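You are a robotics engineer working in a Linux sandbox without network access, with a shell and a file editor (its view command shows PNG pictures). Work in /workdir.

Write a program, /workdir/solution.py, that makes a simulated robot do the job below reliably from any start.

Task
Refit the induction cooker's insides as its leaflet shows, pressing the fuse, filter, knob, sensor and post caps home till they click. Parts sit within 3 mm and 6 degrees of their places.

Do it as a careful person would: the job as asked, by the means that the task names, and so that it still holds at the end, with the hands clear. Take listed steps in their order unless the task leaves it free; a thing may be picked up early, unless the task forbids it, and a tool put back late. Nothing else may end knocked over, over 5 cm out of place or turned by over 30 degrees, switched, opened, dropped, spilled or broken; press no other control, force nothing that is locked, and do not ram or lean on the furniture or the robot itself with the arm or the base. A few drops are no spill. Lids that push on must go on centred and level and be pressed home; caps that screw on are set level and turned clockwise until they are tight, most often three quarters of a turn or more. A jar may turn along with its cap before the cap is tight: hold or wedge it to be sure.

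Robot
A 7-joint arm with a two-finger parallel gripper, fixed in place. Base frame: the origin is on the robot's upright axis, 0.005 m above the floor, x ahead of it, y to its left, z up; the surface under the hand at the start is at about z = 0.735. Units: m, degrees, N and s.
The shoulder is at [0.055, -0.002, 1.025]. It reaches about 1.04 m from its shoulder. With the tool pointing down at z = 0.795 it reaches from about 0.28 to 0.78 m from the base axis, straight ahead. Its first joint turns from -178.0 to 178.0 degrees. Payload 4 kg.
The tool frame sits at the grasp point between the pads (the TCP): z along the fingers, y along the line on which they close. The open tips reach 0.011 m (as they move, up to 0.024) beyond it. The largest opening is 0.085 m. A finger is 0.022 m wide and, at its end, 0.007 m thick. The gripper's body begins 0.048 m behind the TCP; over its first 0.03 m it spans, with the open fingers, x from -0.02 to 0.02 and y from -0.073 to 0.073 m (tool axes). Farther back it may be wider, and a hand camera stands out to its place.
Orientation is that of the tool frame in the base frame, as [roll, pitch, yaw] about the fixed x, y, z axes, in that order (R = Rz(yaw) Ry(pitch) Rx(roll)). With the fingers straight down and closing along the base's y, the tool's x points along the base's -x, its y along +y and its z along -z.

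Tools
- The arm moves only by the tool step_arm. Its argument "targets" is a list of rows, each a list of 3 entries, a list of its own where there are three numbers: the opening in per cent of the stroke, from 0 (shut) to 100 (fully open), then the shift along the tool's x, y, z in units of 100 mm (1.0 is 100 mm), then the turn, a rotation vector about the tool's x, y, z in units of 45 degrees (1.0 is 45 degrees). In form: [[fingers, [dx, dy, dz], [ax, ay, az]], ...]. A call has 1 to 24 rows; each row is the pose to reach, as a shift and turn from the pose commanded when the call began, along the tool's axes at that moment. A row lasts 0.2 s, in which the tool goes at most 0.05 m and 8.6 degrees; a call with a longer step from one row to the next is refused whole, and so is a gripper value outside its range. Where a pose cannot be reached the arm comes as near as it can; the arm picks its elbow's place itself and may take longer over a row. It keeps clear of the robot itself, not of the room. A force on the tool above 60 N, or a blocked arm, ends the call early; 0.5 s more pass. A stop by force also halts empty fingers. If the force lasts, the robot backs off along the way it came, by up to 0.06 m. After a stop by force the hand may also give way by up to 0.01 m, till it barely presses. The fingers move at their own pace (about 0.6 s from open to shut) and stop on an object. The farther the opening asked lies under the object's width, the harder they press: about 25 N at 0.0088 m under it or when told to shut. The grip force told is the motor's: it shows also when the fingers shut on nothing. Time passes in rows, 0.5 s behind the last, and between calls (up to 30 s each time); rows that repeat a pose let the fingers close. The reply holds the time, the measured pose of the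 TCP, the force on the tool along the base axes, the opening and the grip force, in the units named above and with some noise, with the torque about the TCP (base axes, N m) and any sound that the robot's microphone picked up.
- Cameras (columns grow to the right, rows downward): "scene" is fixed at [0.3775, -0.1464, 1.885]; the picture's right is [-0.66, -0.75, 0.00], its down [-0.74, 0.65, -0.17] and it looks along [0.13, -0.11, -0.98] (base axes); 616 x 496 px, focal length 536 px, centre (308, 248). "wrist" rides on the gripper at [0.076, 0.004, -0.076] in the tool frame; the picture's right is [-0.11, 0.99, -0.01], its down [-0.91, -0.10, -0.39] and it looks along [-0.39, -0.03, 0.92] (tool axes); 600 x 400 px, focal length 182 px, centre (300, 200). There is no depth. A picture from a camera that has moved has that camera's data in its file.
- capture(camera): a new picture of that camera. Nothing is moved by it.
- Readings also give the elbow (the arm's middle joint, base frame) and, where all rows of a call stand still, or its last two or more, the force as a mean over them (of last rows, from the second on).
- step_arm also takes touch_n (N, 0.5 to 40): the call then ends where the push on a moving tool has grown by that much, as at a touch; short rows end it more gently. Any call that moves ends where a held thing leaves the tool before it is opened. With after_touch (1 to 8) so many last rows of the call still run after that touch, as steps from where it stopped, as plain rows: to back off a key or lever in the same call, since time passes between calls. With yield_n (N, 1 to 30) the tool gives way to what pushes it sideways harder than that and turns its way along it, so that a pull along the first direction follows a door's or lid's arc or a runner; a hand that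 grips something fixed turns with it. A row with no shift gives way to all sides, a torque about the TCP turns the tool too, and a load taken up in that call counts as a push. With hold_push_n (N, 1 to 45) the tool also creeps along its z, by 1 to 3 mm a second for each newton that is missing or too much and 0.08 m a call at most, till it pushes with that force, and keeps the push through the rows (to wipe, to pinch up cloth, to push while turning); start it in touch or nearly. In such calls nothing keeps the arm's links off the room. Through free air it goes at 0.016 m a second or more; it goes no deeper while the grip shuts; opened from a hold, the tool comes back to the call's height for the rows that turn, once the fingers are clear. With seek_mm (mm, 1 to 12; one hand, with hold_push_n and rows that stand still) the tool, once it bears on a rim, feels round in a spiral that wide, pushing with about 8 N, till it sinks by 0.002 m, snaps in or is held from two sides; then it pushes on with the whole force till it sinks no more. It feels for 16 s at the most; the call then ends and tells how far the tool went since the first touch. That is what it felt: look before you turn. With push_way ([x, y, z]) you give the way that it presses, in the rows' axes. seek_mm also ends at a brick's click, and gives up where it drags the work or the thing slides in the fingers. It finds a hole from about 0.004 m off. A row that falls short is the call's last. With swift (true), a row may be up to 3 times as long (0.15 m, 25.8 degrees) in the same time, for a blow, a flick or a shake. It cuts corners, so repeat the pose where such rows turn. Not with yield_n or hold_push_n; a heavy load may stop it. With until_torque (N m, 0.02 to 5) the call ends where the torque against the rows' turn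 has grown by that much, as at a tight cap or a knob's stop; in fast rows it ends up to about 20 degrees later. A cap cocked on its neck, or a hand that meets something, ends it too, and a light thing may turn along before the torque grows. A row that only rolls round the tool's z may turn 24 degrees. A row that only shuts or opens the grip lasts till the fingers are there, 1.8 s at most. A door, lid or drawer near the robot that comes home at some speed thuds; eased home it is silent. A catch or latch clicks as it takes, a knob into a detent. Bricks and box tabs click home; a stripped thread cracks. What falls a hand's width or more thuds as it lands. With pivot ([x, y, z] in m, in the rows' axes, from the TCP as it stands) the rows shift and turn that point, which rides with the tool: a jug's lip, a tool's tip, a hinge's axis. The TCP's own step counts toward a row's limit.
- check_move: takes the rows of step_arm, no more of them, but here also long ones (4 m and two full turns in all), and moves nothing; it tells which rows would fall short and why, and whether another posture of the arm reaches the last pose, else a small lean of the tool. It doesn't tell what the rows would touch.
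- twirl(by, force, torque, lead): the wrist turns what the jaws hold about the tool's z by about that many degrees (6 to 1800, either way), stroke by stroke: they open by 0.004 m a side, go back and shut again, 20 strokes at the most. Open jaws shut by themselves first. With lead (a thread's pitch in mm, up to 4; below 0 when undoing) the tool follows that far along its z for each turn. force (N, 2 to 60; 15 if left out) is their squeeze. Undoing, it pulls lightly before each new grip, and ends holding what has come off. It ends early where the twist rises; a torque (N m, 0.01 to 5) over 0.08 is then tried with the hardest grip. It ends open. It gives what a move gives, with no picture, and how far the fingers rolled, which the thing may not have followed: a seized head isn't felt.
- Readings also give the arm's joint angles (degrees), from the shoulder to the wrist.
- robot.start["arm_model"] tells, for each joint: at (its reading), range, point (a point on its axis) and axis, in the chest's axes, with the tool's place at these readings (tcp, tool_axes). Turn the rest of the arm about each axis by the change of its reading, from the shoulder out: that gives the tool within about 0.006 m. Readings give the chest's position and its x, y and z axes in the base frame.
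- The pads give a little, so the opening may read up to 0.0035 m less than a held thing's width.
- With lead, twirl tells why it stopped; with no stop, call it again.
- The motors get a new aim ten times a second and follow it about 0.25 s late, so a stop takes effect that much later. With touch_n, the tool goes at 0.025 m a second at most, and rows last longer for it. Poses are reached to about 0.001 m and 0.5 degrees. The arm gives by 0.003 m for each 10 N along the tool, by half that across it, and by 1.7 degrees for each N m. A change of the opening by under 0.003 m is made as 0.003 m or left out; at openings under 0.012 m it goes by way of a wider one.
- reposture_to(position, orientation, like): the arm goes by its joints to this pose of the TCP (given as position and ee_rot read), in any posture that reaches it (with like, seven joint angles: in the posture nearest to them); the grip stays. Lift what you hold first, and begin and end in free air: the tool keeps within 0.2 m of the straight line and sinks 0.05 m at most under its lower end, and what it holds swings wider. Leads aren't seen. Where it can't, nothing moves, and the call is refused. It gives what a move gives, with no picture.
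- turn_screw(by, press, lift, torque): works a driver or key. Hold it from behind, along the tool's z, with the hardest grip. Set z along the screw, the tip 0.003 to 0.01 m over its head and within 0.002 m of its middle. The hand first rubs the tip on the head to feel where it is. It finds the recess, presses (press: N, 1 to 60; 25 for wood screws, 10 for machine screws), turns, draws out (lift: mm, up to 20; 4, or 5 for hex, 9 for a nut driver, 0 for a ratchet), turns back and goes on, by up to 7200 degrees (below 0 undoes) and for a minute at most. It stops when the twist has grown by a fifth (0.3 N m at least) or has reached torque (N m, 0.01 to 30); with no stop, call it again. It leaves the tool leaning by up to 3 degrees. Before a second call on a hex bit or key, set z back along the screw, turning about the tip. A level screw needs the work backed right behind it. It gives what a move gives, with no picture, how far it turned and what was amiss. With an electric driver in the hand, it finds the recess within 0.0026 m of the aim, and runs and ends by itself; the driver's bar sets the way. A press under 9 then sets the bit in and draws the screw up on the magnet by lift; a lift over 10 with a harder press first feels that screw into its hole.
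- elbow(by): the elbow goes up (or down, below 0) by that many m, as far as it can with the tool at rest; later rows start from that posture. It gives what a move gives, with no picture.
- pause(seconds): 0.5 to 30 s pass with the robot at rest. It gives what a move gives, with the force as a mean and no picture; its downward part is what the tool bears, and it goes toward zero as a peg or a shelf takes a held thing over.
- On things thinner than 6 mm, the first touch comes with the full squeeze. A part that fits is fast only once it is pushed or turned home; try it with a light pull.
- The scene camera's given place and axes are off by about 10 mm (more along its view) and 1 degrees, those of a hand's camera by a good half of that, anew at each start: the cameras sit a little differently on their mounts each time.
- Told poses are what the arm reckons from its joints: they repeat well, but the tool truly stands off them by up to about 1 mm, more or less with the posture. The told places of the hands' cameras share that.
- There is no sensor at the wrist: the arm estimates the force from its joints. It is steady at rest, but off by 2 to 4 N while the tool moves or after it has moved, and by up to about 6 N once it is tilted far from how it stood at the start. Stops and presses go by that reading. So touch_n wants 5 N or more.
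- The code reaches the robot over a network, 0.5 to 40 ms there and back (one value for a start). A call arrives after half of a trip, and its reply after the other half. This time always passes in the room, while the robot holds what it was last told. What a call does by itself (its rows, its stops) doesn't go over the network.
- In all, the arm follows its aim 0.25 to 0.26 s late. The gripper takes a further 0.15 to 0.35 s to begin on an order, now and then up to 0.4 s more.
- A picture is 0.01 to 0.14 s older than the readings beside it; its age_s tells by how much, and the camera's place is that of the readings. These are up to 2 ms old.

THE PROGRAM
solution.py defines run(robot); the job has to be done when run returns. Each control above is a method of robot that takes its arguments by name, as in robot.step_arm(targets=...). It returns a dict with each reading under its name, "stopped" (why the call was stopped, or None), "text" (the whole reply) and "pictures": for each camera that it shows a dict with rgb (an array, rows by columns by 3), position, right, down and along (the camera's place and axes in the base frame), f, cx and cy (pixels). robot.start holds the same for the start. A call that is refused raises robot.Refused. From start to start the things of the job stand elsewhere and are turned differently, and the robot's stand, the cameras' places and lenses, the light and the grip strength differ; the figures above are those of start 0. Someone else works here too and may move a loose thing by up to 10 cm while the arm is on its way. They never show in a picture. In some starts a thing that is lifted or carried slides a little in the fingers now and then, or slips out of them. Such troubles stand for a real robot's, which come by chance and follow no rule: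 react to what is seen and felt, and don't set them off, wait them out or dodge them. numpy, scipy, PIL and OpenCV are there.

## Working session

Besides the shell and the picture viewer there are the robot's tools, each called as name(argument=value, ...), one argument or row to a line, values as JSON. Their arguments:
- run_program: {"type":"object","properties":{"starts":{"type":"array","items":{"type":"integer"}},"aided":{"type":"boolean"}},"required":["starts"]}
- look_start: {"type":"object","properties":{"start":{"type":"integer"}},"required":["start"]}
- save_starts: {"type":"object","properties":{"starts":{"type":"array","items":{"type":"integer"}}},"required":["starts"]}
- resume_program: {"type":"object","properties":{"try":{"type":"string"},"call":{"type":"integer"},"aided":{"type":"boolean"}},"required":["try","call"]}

Start 0 reads:
time_s: 0.0
position: [0.2297, -0.3725, 0.9958]
ee_rot: [180.0, 0.0, -179.9]
wrist_force: [0.0, 0.0, 0.0]
moment: [0.0, 0.0, 0.0]
gripper_width: 0.0852
finger_force: 0.1
joint angles: [-64.2, 16.5, 2.0, 96.5, -0.6, 67.0, -113.6]
elbow: [0.1069, -0.11, 1.4283]
chest position: [0.0001, 0.0001, 1.025]
chest axes: [[1.0, 0.0002, 0.0], [-0.0002, 1.0, 0.0], [0.0, 0.0, 1.0]]
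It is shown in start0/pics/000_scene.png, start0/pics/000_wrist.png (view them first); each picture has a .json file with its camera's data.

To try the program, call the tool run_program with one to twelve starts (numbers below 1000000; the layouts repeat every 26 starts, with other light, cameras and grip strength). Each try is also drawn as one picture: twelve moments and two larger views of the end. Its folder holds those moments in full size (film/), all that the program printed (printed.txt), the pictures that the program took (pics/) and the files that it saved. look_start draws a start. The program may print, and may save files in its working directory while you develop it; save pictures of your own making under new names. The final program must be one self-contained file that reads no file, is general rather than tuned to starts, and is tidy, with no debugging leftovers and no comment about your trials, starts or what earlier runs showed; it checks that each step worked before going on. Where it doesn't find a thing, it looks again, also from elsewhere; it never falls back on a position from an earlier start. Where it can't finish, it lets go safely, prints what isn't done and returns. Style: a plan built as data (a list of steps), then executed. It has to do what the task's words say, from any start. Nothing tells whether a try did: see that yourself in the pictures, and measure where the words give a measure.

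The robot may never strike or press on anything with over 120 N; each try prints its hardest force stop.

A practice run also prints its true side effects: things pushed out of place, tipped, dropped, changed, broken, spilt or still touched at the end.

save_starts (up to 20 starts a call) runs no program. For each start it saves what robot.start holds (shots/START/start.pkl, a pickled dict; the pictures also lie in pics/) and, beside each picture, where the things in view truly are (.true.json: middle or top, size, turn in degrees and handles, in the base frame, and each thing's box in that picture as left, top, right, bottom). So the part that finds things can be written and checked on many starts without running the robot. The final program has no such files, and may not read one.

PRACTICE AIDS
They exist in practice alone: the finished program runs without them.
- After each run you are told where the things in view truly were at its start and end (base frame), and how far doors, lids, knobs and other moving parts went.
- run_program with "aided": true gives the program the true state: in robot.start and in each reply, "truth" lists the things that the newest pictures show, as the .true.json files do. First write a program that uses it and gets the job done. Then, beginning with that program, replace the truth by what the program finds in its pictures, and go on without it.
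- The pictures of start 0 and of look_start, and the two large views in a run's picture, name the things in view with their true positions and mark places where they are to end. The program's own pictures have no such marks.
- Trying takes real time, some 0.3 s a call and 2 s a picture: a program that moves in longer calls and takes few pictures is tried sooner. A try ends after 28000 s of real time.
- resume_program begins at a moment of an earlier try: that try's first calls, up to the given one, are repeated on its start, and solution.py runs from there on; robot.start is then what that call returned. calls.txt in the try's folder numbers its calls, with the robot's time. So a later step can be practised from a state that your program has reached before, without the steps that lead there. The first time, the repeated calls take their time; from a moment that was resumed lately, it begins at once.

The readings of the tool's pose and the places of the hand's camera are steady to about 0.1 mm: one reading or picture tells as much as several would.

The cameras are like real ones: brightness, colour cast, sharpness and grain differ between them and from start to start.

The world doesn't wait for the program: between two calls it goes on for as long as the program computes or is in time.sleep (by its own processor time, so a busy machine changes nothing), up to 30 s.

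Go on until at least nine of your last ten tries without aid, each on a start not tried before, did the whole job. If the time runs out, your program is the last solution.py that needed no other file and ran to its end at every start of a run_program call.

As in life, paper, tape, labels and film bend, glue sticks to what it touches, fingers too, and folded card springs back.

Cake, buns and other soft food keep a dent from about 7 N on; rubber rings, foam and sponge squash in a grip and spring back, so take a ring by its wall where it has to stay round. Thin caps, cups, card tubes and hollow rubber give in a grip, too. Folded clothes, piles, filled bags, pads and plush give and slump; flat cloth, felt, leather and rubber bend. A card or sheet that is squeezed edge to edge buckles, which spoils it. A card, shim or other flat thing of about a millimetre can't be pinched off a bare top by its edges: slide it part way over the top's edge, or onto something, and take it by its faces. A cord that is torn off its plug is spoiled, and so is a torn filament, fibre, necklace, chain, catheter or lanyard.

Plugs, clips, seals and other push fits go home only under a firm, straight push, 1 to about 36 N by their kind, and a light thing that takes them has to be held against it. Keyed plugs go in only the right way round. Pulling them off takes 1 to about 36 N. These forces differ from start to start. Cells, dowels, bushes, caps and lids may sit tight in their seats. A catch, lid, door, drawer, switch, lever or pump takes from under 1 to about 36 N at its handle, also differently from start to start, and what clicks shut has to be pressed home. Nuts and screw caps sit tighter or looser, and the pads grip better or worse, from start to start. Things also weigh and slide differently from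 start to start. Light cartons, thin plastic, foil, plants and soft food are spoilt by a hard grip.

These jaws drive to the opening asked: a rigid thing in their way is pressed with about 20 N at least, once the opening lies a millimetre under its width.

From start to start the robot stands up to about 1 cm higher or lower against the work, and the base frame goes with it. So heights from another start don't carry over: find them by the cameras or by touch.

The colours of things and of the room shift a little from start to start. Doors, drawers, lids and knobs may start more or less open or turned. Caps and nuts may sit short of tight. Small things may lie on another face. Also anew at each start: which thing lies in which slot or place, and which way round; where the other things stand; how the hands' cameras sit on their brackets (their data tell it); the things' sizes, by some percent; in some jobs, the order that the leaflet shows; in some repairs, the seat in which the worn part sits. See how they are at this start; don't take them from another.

```bash
cd /workdir; ls -laR . | head -50; cat start0/pics/*.json; nproc; free -g; python3 -c "import cv2,scipy,numpy,sys;print(cv2.__version__,scipy.__version__,numpy.__version__,sys.version)"
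```

```text
.:
total 16
drwxr-xr-x  4 agent agent 4096 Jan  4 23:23 .
drwxr-xr-x 22 root  root  4096 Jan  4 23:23 ..
drwxr-xr-x  2 agent agent 4096 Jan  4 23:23 pics
drwxr-xr-x  3 agent agent 4096 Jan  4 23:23 start0

./pics:
total 8
drwxr-xr-x 2 agent agent 4096 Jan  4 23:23 .
drwxr-xr-x 4 agent agent 4096 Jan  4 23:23 ..

./start0:
total 12
drwxr-xr-x 3 agent agent 4096 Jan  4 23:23 .
drwxr-xr-x 4 agent agent 4096 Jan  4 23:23 ..
drwxr-xr-x 2 agent agent 4096 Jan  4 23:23 pics

./start0/pics:
total 908
drwxr-xr-x 2 agent agent   4096 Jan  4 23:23 .
drwxr-xr-x 3 agent agent   4096 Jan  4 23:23 ..
-rw-r--r-- 1 agent agent    198 Jan  1  1970 000_scene.json
-rw-r--r-- 1 agent agent 479555 Jan  1  1970 000_scene.png
-rw-r--r-- 1 agent agent    199 Jan  1  1970 000_wrist.json
-rw-r--r-- 1 agent agent 427625 Jan  1  1970 000_wrist.png
{"position": [0.3775, -0.1464, 1.885], "right": [-0.6592, -0.752, 0.0], "down": [-0.7405, 0.6492, -0.1737], "along": [0.1306, -0.1145, -0.9848], "f": 535.9, "cx": 308.0, "cy": 248.0, "age_s": 0.101}{"position": [0.1533, -0.3693, 1.0718], "right": [0.1066, 0.9942, 0.0113], "down": [0.9142, -0.1024, 0.392], "along": [0.3909, -0.0315, -0.9199], "f": 181.6, "cx": 300.0, "cy": 200.0, "age_s": 0.017}2
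               total        used        free      shared  buff/cache   available
Mem:               3           0           3           0           0           3
Swap:              0           0           0
4.12.0 1.16.1 2.3.5 3.13.15 (main, Aug  5 2026, 12:25:43) [GCC 15.3.0]
```

View /workdir/start0/pics/000_scene.png

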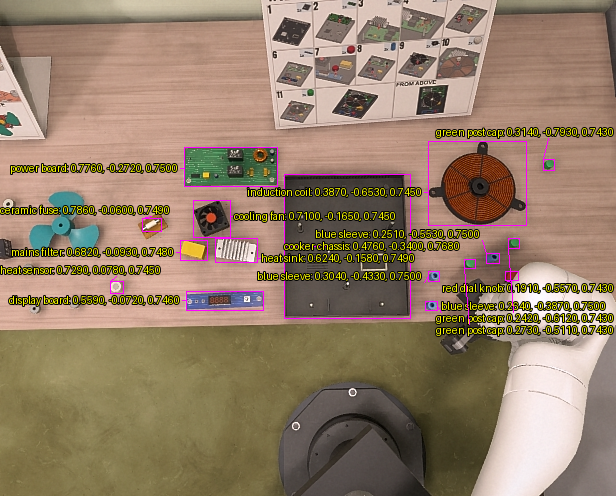

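View /workdir/start0/pics/000_wrist.png

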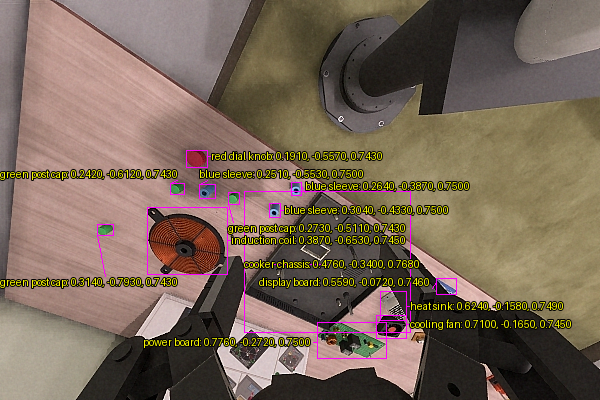

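save_starts(
  starts=[0,1,2,3,4,5,6,7,8,9,10,11,12,13,14,15,16,17,18,19],
)

```text
shots/0: start.pkl, pics/000_scene.true.json, pics/000_wrist.true.json
shots/1: start.pkl, pics/000_scene.true.json, pics/000_wrist.true.json
shots/2: start.pkl, pics/000_scene.true.json, pics/000_wrist.true.json
shots/3: start.pkl, pics/000_scene.true.json, pics/000_wrist.true.json
shots/4: start.pkl, pics/000_scene.true.json, pics/000_wrist.true.json
shots/5: start.pkl, pics/000_scene.true.json, pics/000_wrist.true.json
shots/6: start.pkl, pics/000_scene.true.json, pics/000_wrist.true.json
shots/7: start.pkl, pics/000_scene.true.json, pics/000_wrist.true.json
shots/8: start.pkl, pics/000_scene.true.json, pics/000_wrist.true.json
shots/9: start.pkl, pics/000_scene.true.json, pics/000_wrist.true.json
shots/10: start.pkl, pics/000_scene.true.json, pics/000_wrist.true.json
shots/11: start.pkl, pics/000_scene.true.json, pics/000_wrist.true.json
shots/12: start.pkl, pics/000_scene.true.json, pics/000_wrist.true.json
shots/13: start.pkl, pics/000_scene.true.json, pics/000_wrist.true.json
shots/14: start.pkl, pics/000_scene.true.json, pics/000_wrist.true.json
shots/15: start.pkl, pics/000_scene.true.json, pics/000_wrist.true.json
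shots/16: start.pkl, pics/000_scene.true.json, pics/000_wrist.true.json
shots/17: start.pkl, pics/000_scene.true.json, pics/000_wrist.true.json
shots/18: start.pkl, pics/000_scene.true.json, pics/000_wrist.true.json
shots/19: start.pkl, pics/000_scene.true.json, pics/000_wrist.true.json
```

```bash
cd /workdir; ls -R shots | head -30; ls pics | head; cat shots/0/pics/*scene*.true.json 2>/dev/null || find shots/0
```

```text
shots:
0
1
10
11
12
13
14
15
16
17
18
19
2
3
4
5
6
7
8
9

shots/0:
pics
start.pkl

shots/0/pics:
000_scene.json
000_scene.png
000_scene.true.json
{"time_s": 0.0, "things": [{"name": "cooker chassis", "centre": [0.476, -0.34, 0.768], "size": [0.258, 0.301, 0.065], "yaw": -131.0, "tilt": 0, "foot_top_z": [0.735, 0.8], "box": [284, 174, 410, 318]}, {"name": "power board", "centre": [0.776, -0.272, 0.75], "size": [0.204, 0.086, 0.03], "yaw": -131.0, "tilt": 0, "foot_top_z": [0.735, 0.765], "box": [184, 147, 277, 186]}, {"name": "heat sink", "centre": [0.624, -0.158, 0.749], "size": [0.084, 0.039, 0.027], "yaw": 41.0, "tilt": 0, "foot_top_z": [0.735, 0.762], "box": [215, 238, 257, 262]}, {"name": "cooling fan", "centre": [0.71, -0.165, 0.745], "size": [0.06, 0.06, 0.019], "yaw": 71.0, "tilt": 0, "foot_top_z": [0.735, 0.755], "box": [193, 200, 230, 237]}, {"name": "display board", "centre": [0.559, -0.072, 0.746], "size": [0.161, 0.032, 0.02], "yaw": -129.0, "tilt": 0, "foot_top_z": [0.735, 0.756], "box": [186, 291, 263, 310]}, {"name": "induction coil", "centre": [0.387, -0.653, 0.745], "size": [0.211, 0.189, 0.019], "yaw": 39.0, "tilt": 0, "foot_top_z": [0.735, 0.755], "box": [428, 141, 526, 225]}, {"name": "blue sleeve", "centre": [0.304, -0.433, 0.75], "size": [0.017, 0.016, 0.03], "yaw": 13.0, "tilt": 0, "foot_top_z": [0.735, 0.765], "box": [428, 271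, 439, 281]}, {"name": "blue sleeve", "centre": [0.264, -0.387, 0.75], "size": [0.017, 0.016, 0.03], "yaw": -106.0, "tilt": 0, "foot_top_z": [0.735, 0.765], "box": [425, 301, 437, 310]}, {"name": "blue sleeve", "centre": [0.251, -0.553, 0.75], "size": [0.017, 0.016, 0.03], "yaw": 167.0, "tilt": 0, "foot_top_z": [0.735, 0.765], "box": [486, 253, 499, 263]}, {"name": "ceramic fuse", "centre": [0.786, -0.06, 0.749], "size": [0.041, 0.01, 0.01], "yaw": -100.0, "tilt": 0, "foot_top_z": [0.744, 0.754], "box": [142, 218, 161, 231]}, {"name": "mains filter", "centre": [0.682, -0.093, 0.748], "size": [0.047, 0.028, 0.026], "yaw": 33.0, "tilt": 0, "foot_top_z": [0.735, 0.761], "box": [180, 240, 207, 260]}, {"name": "red dial knob", "centre": [0.191, -0.557, 0.743], "size": [0.028, 0.028, 0.016], "yaw": -71.0, "tilt": 0, "foot_top_z": [0.735, 0.751], "box": [505, 271, 518, 280]}, {"name": "heat sensor", "centre": [0.729, 0.078, 0.745], "size": [0.024, 0.024, 0.019], "yaw": 133.0, "tilt": 0, "foot_top_z": [0.735, 0.755], "box": [110, 281, 123, 293]}, {"name": "green post cap", "centre": [0.314, -0.793, 0.743], "size": [0.018, 0.018, 0.016], "yaw": -67.0, "tilt": 0, "foot_top_z": [0.735, 0.751], "box": [543, 159, 554, 170]}, {"name": "green post cap", "centre": [0.242, -0.612, 0.743], "size": [0.018, 0.018, 0.016], "yaw": 168.0, "tilt": 0, "foot_top_z": [0.735, 0.751], "box": [508, 238, 519, 248]}, {"name": "green post cap", "centre": [0.273, -0.511, 0.743], "size": [0.018, 0.018, 0.016], "yaw": 155.0, "tilt": 0, "foot_top_z": [0.735, 0.751], "box": [464, 259, 475, 268]}]}
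```

save_starts(
  starts=[20,21,22,23,24,25,26,27,28,29,30,31],
)

```text
shots/20: start.pkl, pics/000_scene.true.json, pics/000_wrist.true.json
shots/21: start.pkl, pics/000_scene.true.json, pics/000_wrist.true.json
shots/22: start.pkl, pics/000_scene.true.json, pics/000_wrist.true.json
shots/23: start.pkl, pics/000_scene.true.json, pics/000_wrist.true.json
shots/24: start.pkl, pics/000_scene.true.json, pics/000_wrist.true.json
shots/25: start.pkl, pics/000_scene.true.json, pics/000_wrist.true.json
shots/26: start.pkl, pics/000_scene.true.json, pics/000_wrist.true.json
shots/27: start.pkl, pics/000_scene.true.json, pics/000_wrist.true.json
shots/28: start.pkl, pics/000_scene.true.json, pics/000_wrist.true.json
shots/29: start.pkl, pics/000_scene.true.json, pics/000_wrist.true.json
shots/30: start.pkl, pics/000_scene.true.json, pics/000_wrist.true.json
shots/31: start.pkl, pics/000_scene.true.json, pics/000_wrist.true.json
```

```bash
cd /workdir; mkdir -p dev v; python3 -c "
import pickle
s=pickle.load(open('shots/0/start.pkl','rb'))
for k,v in s.items():
    if k=='pictures':
        for c,p in v.items(): print(c,{a:(b if a!='rgb' else b.shape) for a,b in p.items()})
    else: print(k,repr(v))
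import cv2
im=s['pictures']['scene']['rgb'][:,:,::-1]
cv2.imwrite('v/a.png',cv2.resize(im[0:140,250:510],None,fx=5,fy=5,interpolation=cv2.INTER_CUBIC))
cv2.imwrite('v/b.png',cv2.resize(im[120:340,90:580],None,fx=3,fy=3,interpolation=cv2.INTER_CUBIC))
"
```

```text
stopped None
text 'time_s: 0.0\nposition: [0.2297, -0.3725, 0.9958]\nee_rot: [180.0, 0.0, -179.9]\nwrist_force: [0.0, 0.0, 0.0]\nmoment: [0.0, 0.0, 0.0]\ngripper_width: 0.0852\nfinger_force: 0.1\njoint angles: [-64.2, 16.5, 2.0, 96.5, -0.6, 67.0, -113.6]\nelbow: [0.1069, -0.11, 1.4283]\nchest position: [0.0001, 0.0001, 1.025]\nchest axes: [[1.0, 0.0002, 0.0], [-0.0002, 1.0, 0.0], [0.0, 0.0, 1.0]]'
time_s 0.0
position [0.2297, -0.3725, 0.9958]
ee_rot [180.0, 0.0, -179.9]
wrist_force [0.0, 0.0, 0.0]
moment [0.0, 0.0, 0.0]
gripper_width 0.0852
finger_force 0.1
joint angles [-64.2, 16.5, 2.0, 96.5, -0.6, 67.0, -113.6]
elbow [0.1069, -0.11, 1.4283]
chest position [0.0001, 0.0001, 1.025]
chest axes [[1.0, 0.0002, 0.0], [-0.0002, 1.0, 0.0], [0.0, 0.0, 1.0]]
scene {'position': array([ 0.3775, -0.1464,  1.885 ]), 'right': array([-0.6592, -0.752 ,  0.    ]), 'down': array([-0.7405,  0.6492, -0.1737]), 'along': array([ 0.1306, -0.1145, -0.9848]), 'f': 535.9, 'cx': 308.0, 'cy': 248.0, 'age_s': 0.101, 'rgb': (496, 616, 3)}
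wrist {'position': array([ 0.1533, -0.3693,  1.0718]), 'right': array([0.1066, 0.9942, 0.0113]), 'down': array([ 0.9142, -0.1024,  0.392 ]), 'along': array([ 0.3909, -0.0315, -0.9199]), 'f': 181.6, 'cx': 300.0, 'cy': 200.0, 'age_s': 0.017, 'rgb': (400, 600, 3)}
arm_model {'at': [-64.18, 16.51, 2.0, 96.52, -0.62, 66.96, -113.61], 'range': [[-175.0, 175.0], [-126.0, 126.0], [-175.0, 175.0], [2.0, 145.0], [-175.0, 175.0], [-117.0, 117.0], [-175.0, 175.0]], 'point': [[0.06, 0.0, -0.1284], [0.0552, -0.0023, 0.0], [0.0755, -0.0589, 0.2017], [0.1073, -0.1102, 0.4034], [0.1901, -0.2833, 0.3218], [0.2294, -0.3725, 0.2804], [0.2296, -0.3725, 0.1129]], 'axis': [[0.0, 0.0, 1.0], [0.9002, 0.4355, 0.0], [-0.1237, 0.2558, -0.9588], [0.9142, 0.4051, -0.0099], [-0.3693, 0.843, 0.3911], [0.9159, 0.4013, 0.0], [-0.0001, 0.0003, 1.0]], 'slides': [False, False, False, False, False, False, False], 'tcp': [0.2296, -0.3725, -0.0291], 'tool_axes': [[-1.0, -0.0008, -0.0001], [-0.0008, 1.0, -0.0003], [0.0001, -0.0003, -1.0]]}
```

View /workdir/v/a.png

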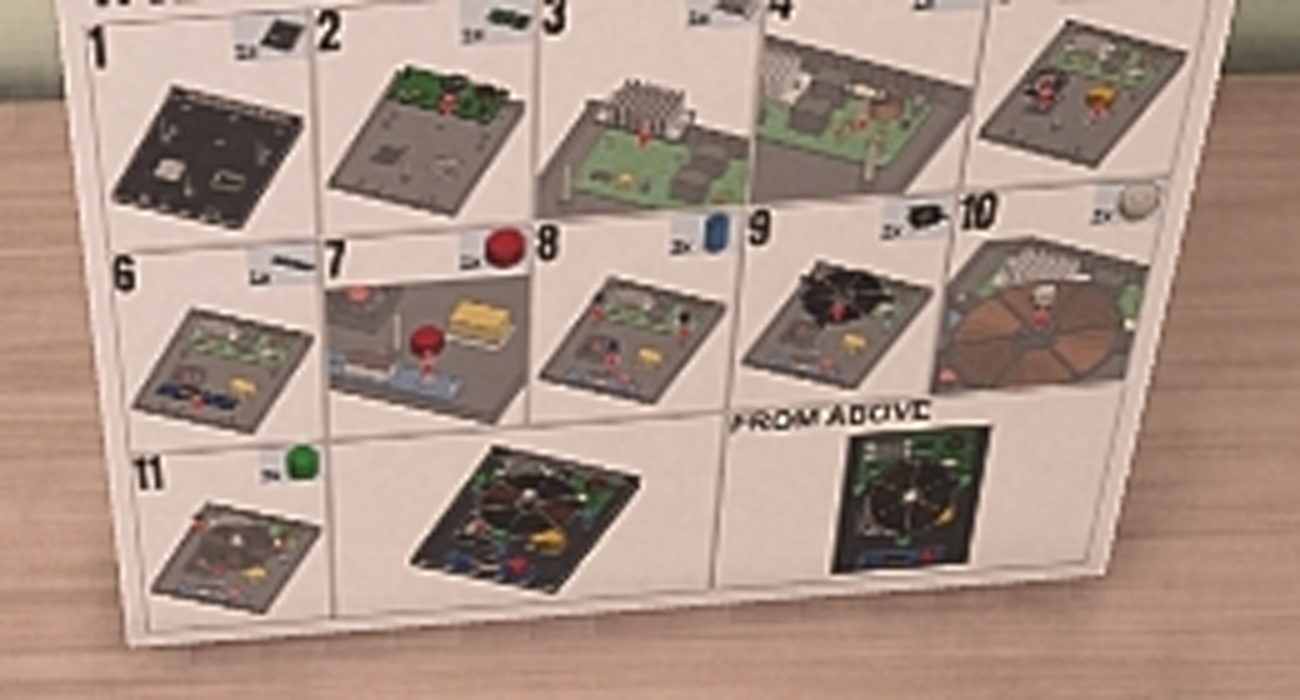

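View /workdir/v/b.png

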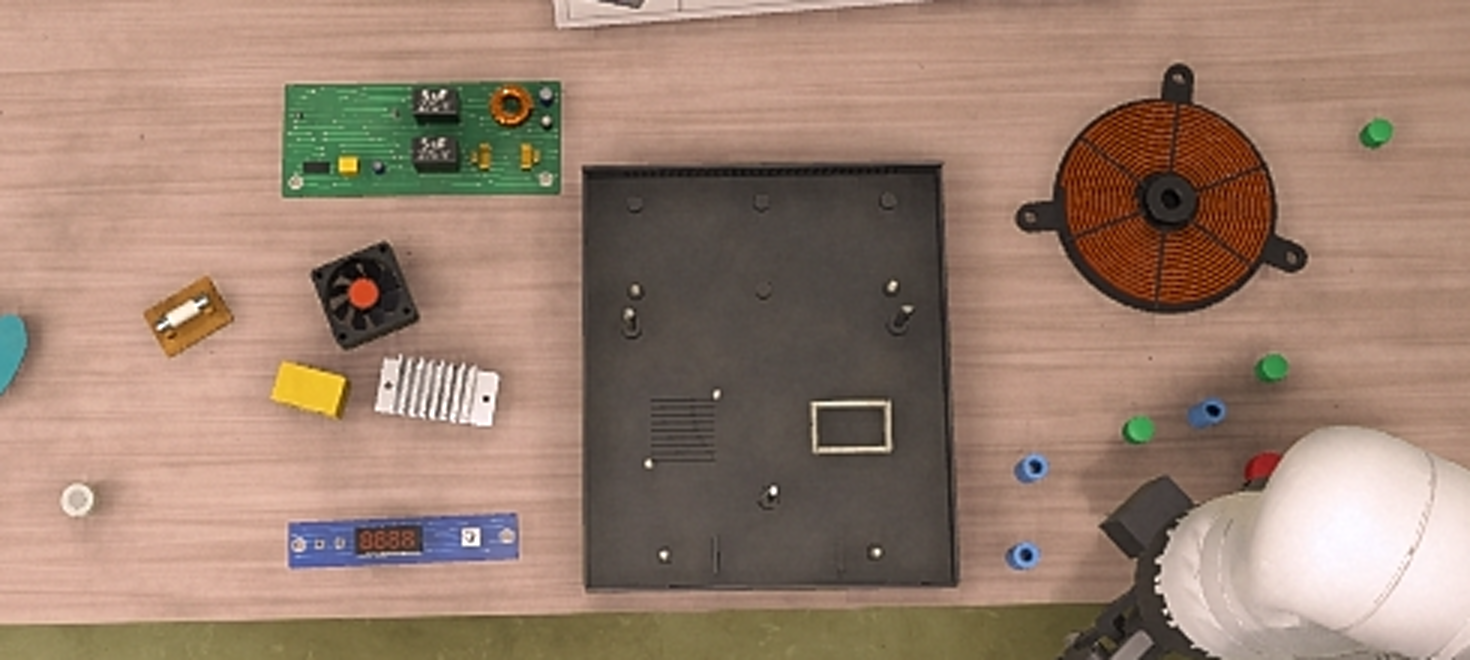

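```bash
cd /workdir; cat > dev/mont.py <<'E'
import pickle,cv2,numpy as np,json
for g in range(4):
    ims=[]
    for i in range(g*9,g*9+9):
        try: s=pickle.load(open(f'shots/{i}/start.pkl','rb'))
        except: ims.append(np.zeros((400,616,3),np.uint8)); continue
        im=s['pictures']['scene']['rgb'][:400,:,::-1].copy()
        cv2.putText(im,str(i),(10,390),0,1,(0,255,255),2)
        ims.append(im)
    cv2.imwrite(f'v/m{g}.png',np.vstack([np.hstack(ims[r*3:r*3+3]) for r in range(3)]))
for i in range(32):
    s=pickle.load(open(f'shots/{i}/start.pkl','rb'))
    p=s['pictures']['scene'];w=s['pictures']['wrist']
    t=json.load(open(f'shots/{i}/pics/000_scene.true.json'))['things']
    print(i,s['position'],s['ee_rot'],p['position'],p['along'],p['f'],w['f'],p['rgb'].shape,w['rgb'].shape,len(t),t[0]['centre'],t[0]['size'],t[0]['yaw'],t[0]['foot_top_z'])
E
python3 dev/mont.py
```

```text
0 [0.2297, -0.3725, 0.9958] [180.0, 0.0, -179.9] [ 0.3775 -0.1464  1.885 ] [ 0.1306 -0.1145 -0.9848] 535.9 181.6 (496, 616, 3) (400, 600, 3) 16 [0.476, -0.34, 0.768] [0.258, 0.301, 0.065] -131.0 [0.735, 0.8]
1 [0.0826, -0.4526, 1.0511] [-180.0, 0.0, -180.0] [0.3914 0.108  2.1452] [-0.0041 -0.3284 -0.9445] 678.3 157.0 (496, 616, 3) (400, 600, 3) 16 [0.38, -0.457, 0.772] [0.259, 0.302, 0.065] -134.0 [0.74, 0.805]
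2 [0.4962, -0.2212, 1.0185] [-180.0, 0.0, 180.0] [ 0.2345 -0.384   1.8584] [ 0.1417 -0.0895 -0.9859] 505.2 186.5 (496, 616, 3) (400, 600, 3) 16 [0.409, -0.522, 0.779] [0.231, 0.27, 0.058] -149.0 [0.75, 0.808]
3 [0.4483, 0.0255, 1.0563] [180.0, 0.1, 179.9] [ 0.0206 -0.3865  1.8718] [ 0.3154 -0.0416 -0.9481] 606.9 163.6 (496, 616, 3) (400, 600, 3) 16 [0.43, -0.431, 0.773] [0.231, 0.269, 0.058] -143.0 [0.744, 0.802]
4 [0.5099, -0.2047, 1.0167] [-179.9, 0.1, -180.0] [0.2669 0.0949 2.162 ] [ 0.1241 -0.2904 -0.9488] 681.4 182.6 (496, 616, 3) (400, 600, 3) 16 [0.512, -0.401, 0.764] [0.252, 0.294, 0.063] -123.0 [0.733, 0.796]
5 [0.4791, 0.2566, 1.0412] [179.9, 0.2, 179.9] [ 0.3069 -0.1767  1.9559] [ 0.2156 -0.0279 -0.9761] 584.5 197.4 (496, 616, 3) (400, 600, 3) 16 [0.614, -0.203, 0.77] [0.244, 0.285, 0.061] 172.0 [0.739, 0.8]
6 [0.4718, -0.2305, 1.0303] [-180.0, 0.0, -179.9] [ 0.1344 -0.2511  1.7941] [ 0.2634 -0.1612 -0.9511] 646.4 194.6 (496, 616, 3) (400, 600, 3) 16 [0.419, -0.402, 0.762] [0.249, 0.29, 0.062] -143.0 [0.731, 0.794]
7 [0.0115, -0.4272, 1.0714] [-179.9, 0.0, -180.0] [ 0.1674 -0.1174  1.8864] [ 0.201  -0.188  -0.9614] 593.4 184.2 (496, 616, 3) (400, 600, 3) 16 [0.351, -0.427, 0.774] [0.238, 0.278, 0.06] -144.0 [0.745, 0.804]
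8 [0.4907, 0.0107, 1.0731] [-180.0, 0.0, 180.0] [ 0.3032 -0.1239  1.808 ] [ 0.1188 -0.3054 -0.9448] 533.9 187.1 (496, 616, 3) (400, 600, 3) 16 [0.435, -0.447, 0.767] [0.26, 0.303, 0.065] -141.0 [0.734, 0.799]
9 [0.1678, -0.4386, 0.9953] [179.9, 0.0, -180.0] [-0.0343  0.0125  2.1688] [ 0.3112 -0.2385 -0.9199] 681.4 179.4 (496, 616, 3) (400, 600, 3) 16 [0.409, -0.356, 0.765] [0.254, 0.296, 0.063] 36.0 [0.733, 0.796]
10 [0.0157, -0.4595, 0.9735] [180.0, 0.0, -179.9] [ 0.3076 -0.1     1.8334] [ 0.1032 -0.2908 -0.9512] 564.9 172.8 (496, 616, 3) (400, 600, 3) 16 [0.552, -0.47, 0.764] [0.24, 0.28, 0.06] -157.0 [0.734, 0.794]
11 [0.483, -0.2493, 1.0171] [-180.0, 0.0, 179.9] [ 0.0811 -0.2979  1.8551] [ 0.2281 -0.0879 -0.9697] 538.1 178.1 (496, 616, 3) (400, 600, 3) 16 [0.404, -0.424, 0.759] [0.227, 0.265, 0.057] -128.0 [0.731, 0.788]
12 [0.3542, -0.3054, 0.9767] [-180.0, 0.0, 180.0] [ 0.0681 -0.1087  2.2165] [ 0.2408 -0.1981 -0.9502] 681.4 183.6 (496, 616, 3) (400, 600, 3) 16 [0.441, -0.421, 0.763] [0.257, 0.3, 0.064] -124.0 [0.731, 0.795]
13 [0.1136, -0.4454, 0.9914] [179.9, 0.0, -179.9] [0.3254 0.471  1.4751] [ 2.000e-04 -7.643e-01 -6.449e-01] 607.0 196.9 (496, 616, 3) (400, 600, 3) 16 [0.475, -0.442, 0.775] [0.229, 0.267, 0.057] -133.0 [0.746, 0.804]
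14 [0.4088, -0.2104, 1.0802] [-179.9, 0.0, -180.0] [ 0.1306 -0.362   1.7976] [ 0.2783 -0.0326 -0.9599] 597.0 161.2 (496, 616, 3) (400, 600, 3) 16 [0.475, -0.413, 0.766] [0.233, 0.271, 0.058] -137.0 [0.737, 0.795]
15 [0.3985, -0.2298, 1.0971] [180.0, 0.0, -180.0] [-0.1196 -0.4697  2.1341] [ 0.3514 -0.0154 -0.9361] 667.2 180.1 (496, 616, 3) (400, 600, 3) 16 [0.426, -0.539, 0.78] [0.252, 0.294, 0.063] -151.0 [0.748, 0.811]
16 [0.4639, -0.2833, 1.0322] [179.8, 0.0, 179.9] [ 0.0427 -0.2363  1.8099] [ 0.3274 -0.1484 -0.9332] 607.8 193.1 (496, 616, 3) (400, 600, 3) 16 [0.376, -0.448, 0.774] [0.235, 0.275, 0.059] -127.0 [0.745, 0.803]
17 [0.1485, -0.4636, 1.0019] [-180.0, 0.0, 179.9] [ 0.1468 -0.2279  2.2477] [ 0.1565 -0.121  -0.9802] 681.4 158.9 (496, 616, 3) (400, 600, 3) 16 [0.358, -0.509, 0.764] [0.238, 0.277, 0.059] -127.0 [0.734, 0.794]
18 [0.4942, -0.2258, 1.0051] [180.0, 0.0, 180.0] [0.1506 0.4669 1.5629] [ 0.383  -0.5332 -0.7543] 660.4 197.4 (496, 616, 3) (400, 600, 3) 16 [0.555, -0.166, 0.766] [0.252, 0.295, 0.063] -103.0 [0.734, 0.797]
19 [0.5322, -0.1096, 0.9977] [-180.0, 0.0, 180.0] [ 0.0918 -0.4475  1.8482] [ 0.226  0.064 -0.972] 543.1 162.1 (496, 616, 3) (400, 600, 3) 16 [0.433, -0.395, 0.762] [0.228, 0.266, 0.057] -149.0 [0.733, 0.79]
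20 [0.5251, -0.1398, 1.0168] [-180.0, 0.0, 179.9] [-0.2234 -0.575   1.7127] [ 0.5121  0.1342 -0.8484] 540.7 159.6 (496, 616, 3) (400, 600, 3) 16 [0.369, -0.482, 0.777] [0.249, 0.29, 0.062] -123.0 [0.746, 0.808]
21 [0.3727, -0.3146, 1.0694] [180.0, -0.1, -179.9] [0.4443 0.3958 1.3801] [-0.0424 -0.8243 -0.5645] 593.7 181.9 (496, 616, 3) (400, 600, 3) 16 [0.424, -0.514, 0.767] [0.247, 0.288, 0.062] -156.0 [0.736, 0.798]
22 [0.1455, -0.4361, 1.0029] [-180.0, 0.0, 180.0] [-0.0803 -0.5314  1.8569] [ 0.3392  0.0718 -0.938 ] 507.7 163.3 (496, 616, 3) (400, 600, 3) 16 [0.337, -0.48, 0.781] [0.247, 0.288, 0.062] -130.0 [0.75, 0.812]
23 [0.1667, -0.4293, 1.0759] [180.0, 0.2, 179.7] [ 0.2746 -0.1957  1.8684] [ 0.2851 -0.1737 -0.9426] 540.5 157.3 (496, 616, 3) (400, 600, 3) 16 [0.525, -0.475, 0.78] [0.259, 0.303, 0.065] -139.0 [0.748, 0.813]
24 [-0.0276, -0.3754, 1.0716] [-180.0, 0.0, 180.0] [ 0.2694 -0.1126  1.8398] [ 0.0905 -0.2933 -0.9517] 543.0 170.3 (496, 616, 3) (400, 600, 3) 16 [0.428, -0.52, 0.777] [0.243, 0.284, 0.061] -151.0 [0.747, 0.808]
25 [0.1244, -0.443, 1.0707] [-179.9, 0.0, -180.0] [ 0.1167 -0.25    2.2118] [ 0.2891  0.027  -0.9569] 681.4 172.5 (496, 616, 3) (400, 600, 3) 16 [0.501, -0.116, 0.77] [0.224, 0.261, 0.056] 94.0 [0.742, 0.798]
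26 [0.4878, -0.1991, 1.0559] [180.0, 0.1, -179.9] [ 0.179  -0.0475  2.1942] [ 0.2503 -0.1721 -0.9527] 681.4 162.2 (496, 616, 3) (400, 600, 3) 16 [0.476, -0.34, 0.768] [0.258, 0.301, 0.065] -131.0 [0.735, 0.8]
27 [0.4343, -0.2305, 1.0493] [-179.9, 0.0, -179.9] [0.4918 0.408  1.4448] [-0.084  -0.7741 -0.6275] 681.4 190.2 (496, 616, 3) (400, 600, 3) 16 [0.38, -0.457, 0.772] [0.259, 0.302, 0.065] -134.0 [0.74, 0.805]
28 [0.4436, -0.3139, 1.067] [180.0, 0.0, -180.0] [ 0.2899 -0.1773  1.8352] [ 0.1177 -0.2154 -0.9694] 546.2 158.4 (496, 616, 3) (400, 600, 3) 16 [0.409, -0.522, 0.779] [0.231, 0.27, 0.058] -149.0 [0.75, 0.808]
29 [0.5484, -0.0157, 1.0] [180.0, 0.0, -180.0] [-0.1303 -0.3357  2.1905] [ 0.3754 -0.0216 -0.9266] 681.4 184.2 (496, 616, 3) (400, 600, 3) 16 [0.43, -0.431, 0.773] [0.231, 0.269, 0.058] -143.0 [0.744, 0.802]
30 [0.543, 0.0176, 1.0042] [180.0, 0.0, -179.9] [ 0.1631 -0.3374  1.853 ] [ 0.2485 -0.0298 -0.9682] 571.2 198.4 (496, 616, 3) (400, 600, 3) 16 [0.512, -0.401, 0.764] [0.252, 0.294, 0.063] -123.0 [0.733, 0.796]
31 [0.4479, 0.1015, 1.0921] [180.0, 0.0, 180.0] [ 0.2447 -0.3171  1.9358] [ 0.2332  0.056  -0.9708] 516.1 180.9 (496, 616, 3) (400, 600, 3) 16 [0.614, -0.203, 0.77] [0.244, 0.285, 0.061] 172.0 [0.739, 0.8]
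```

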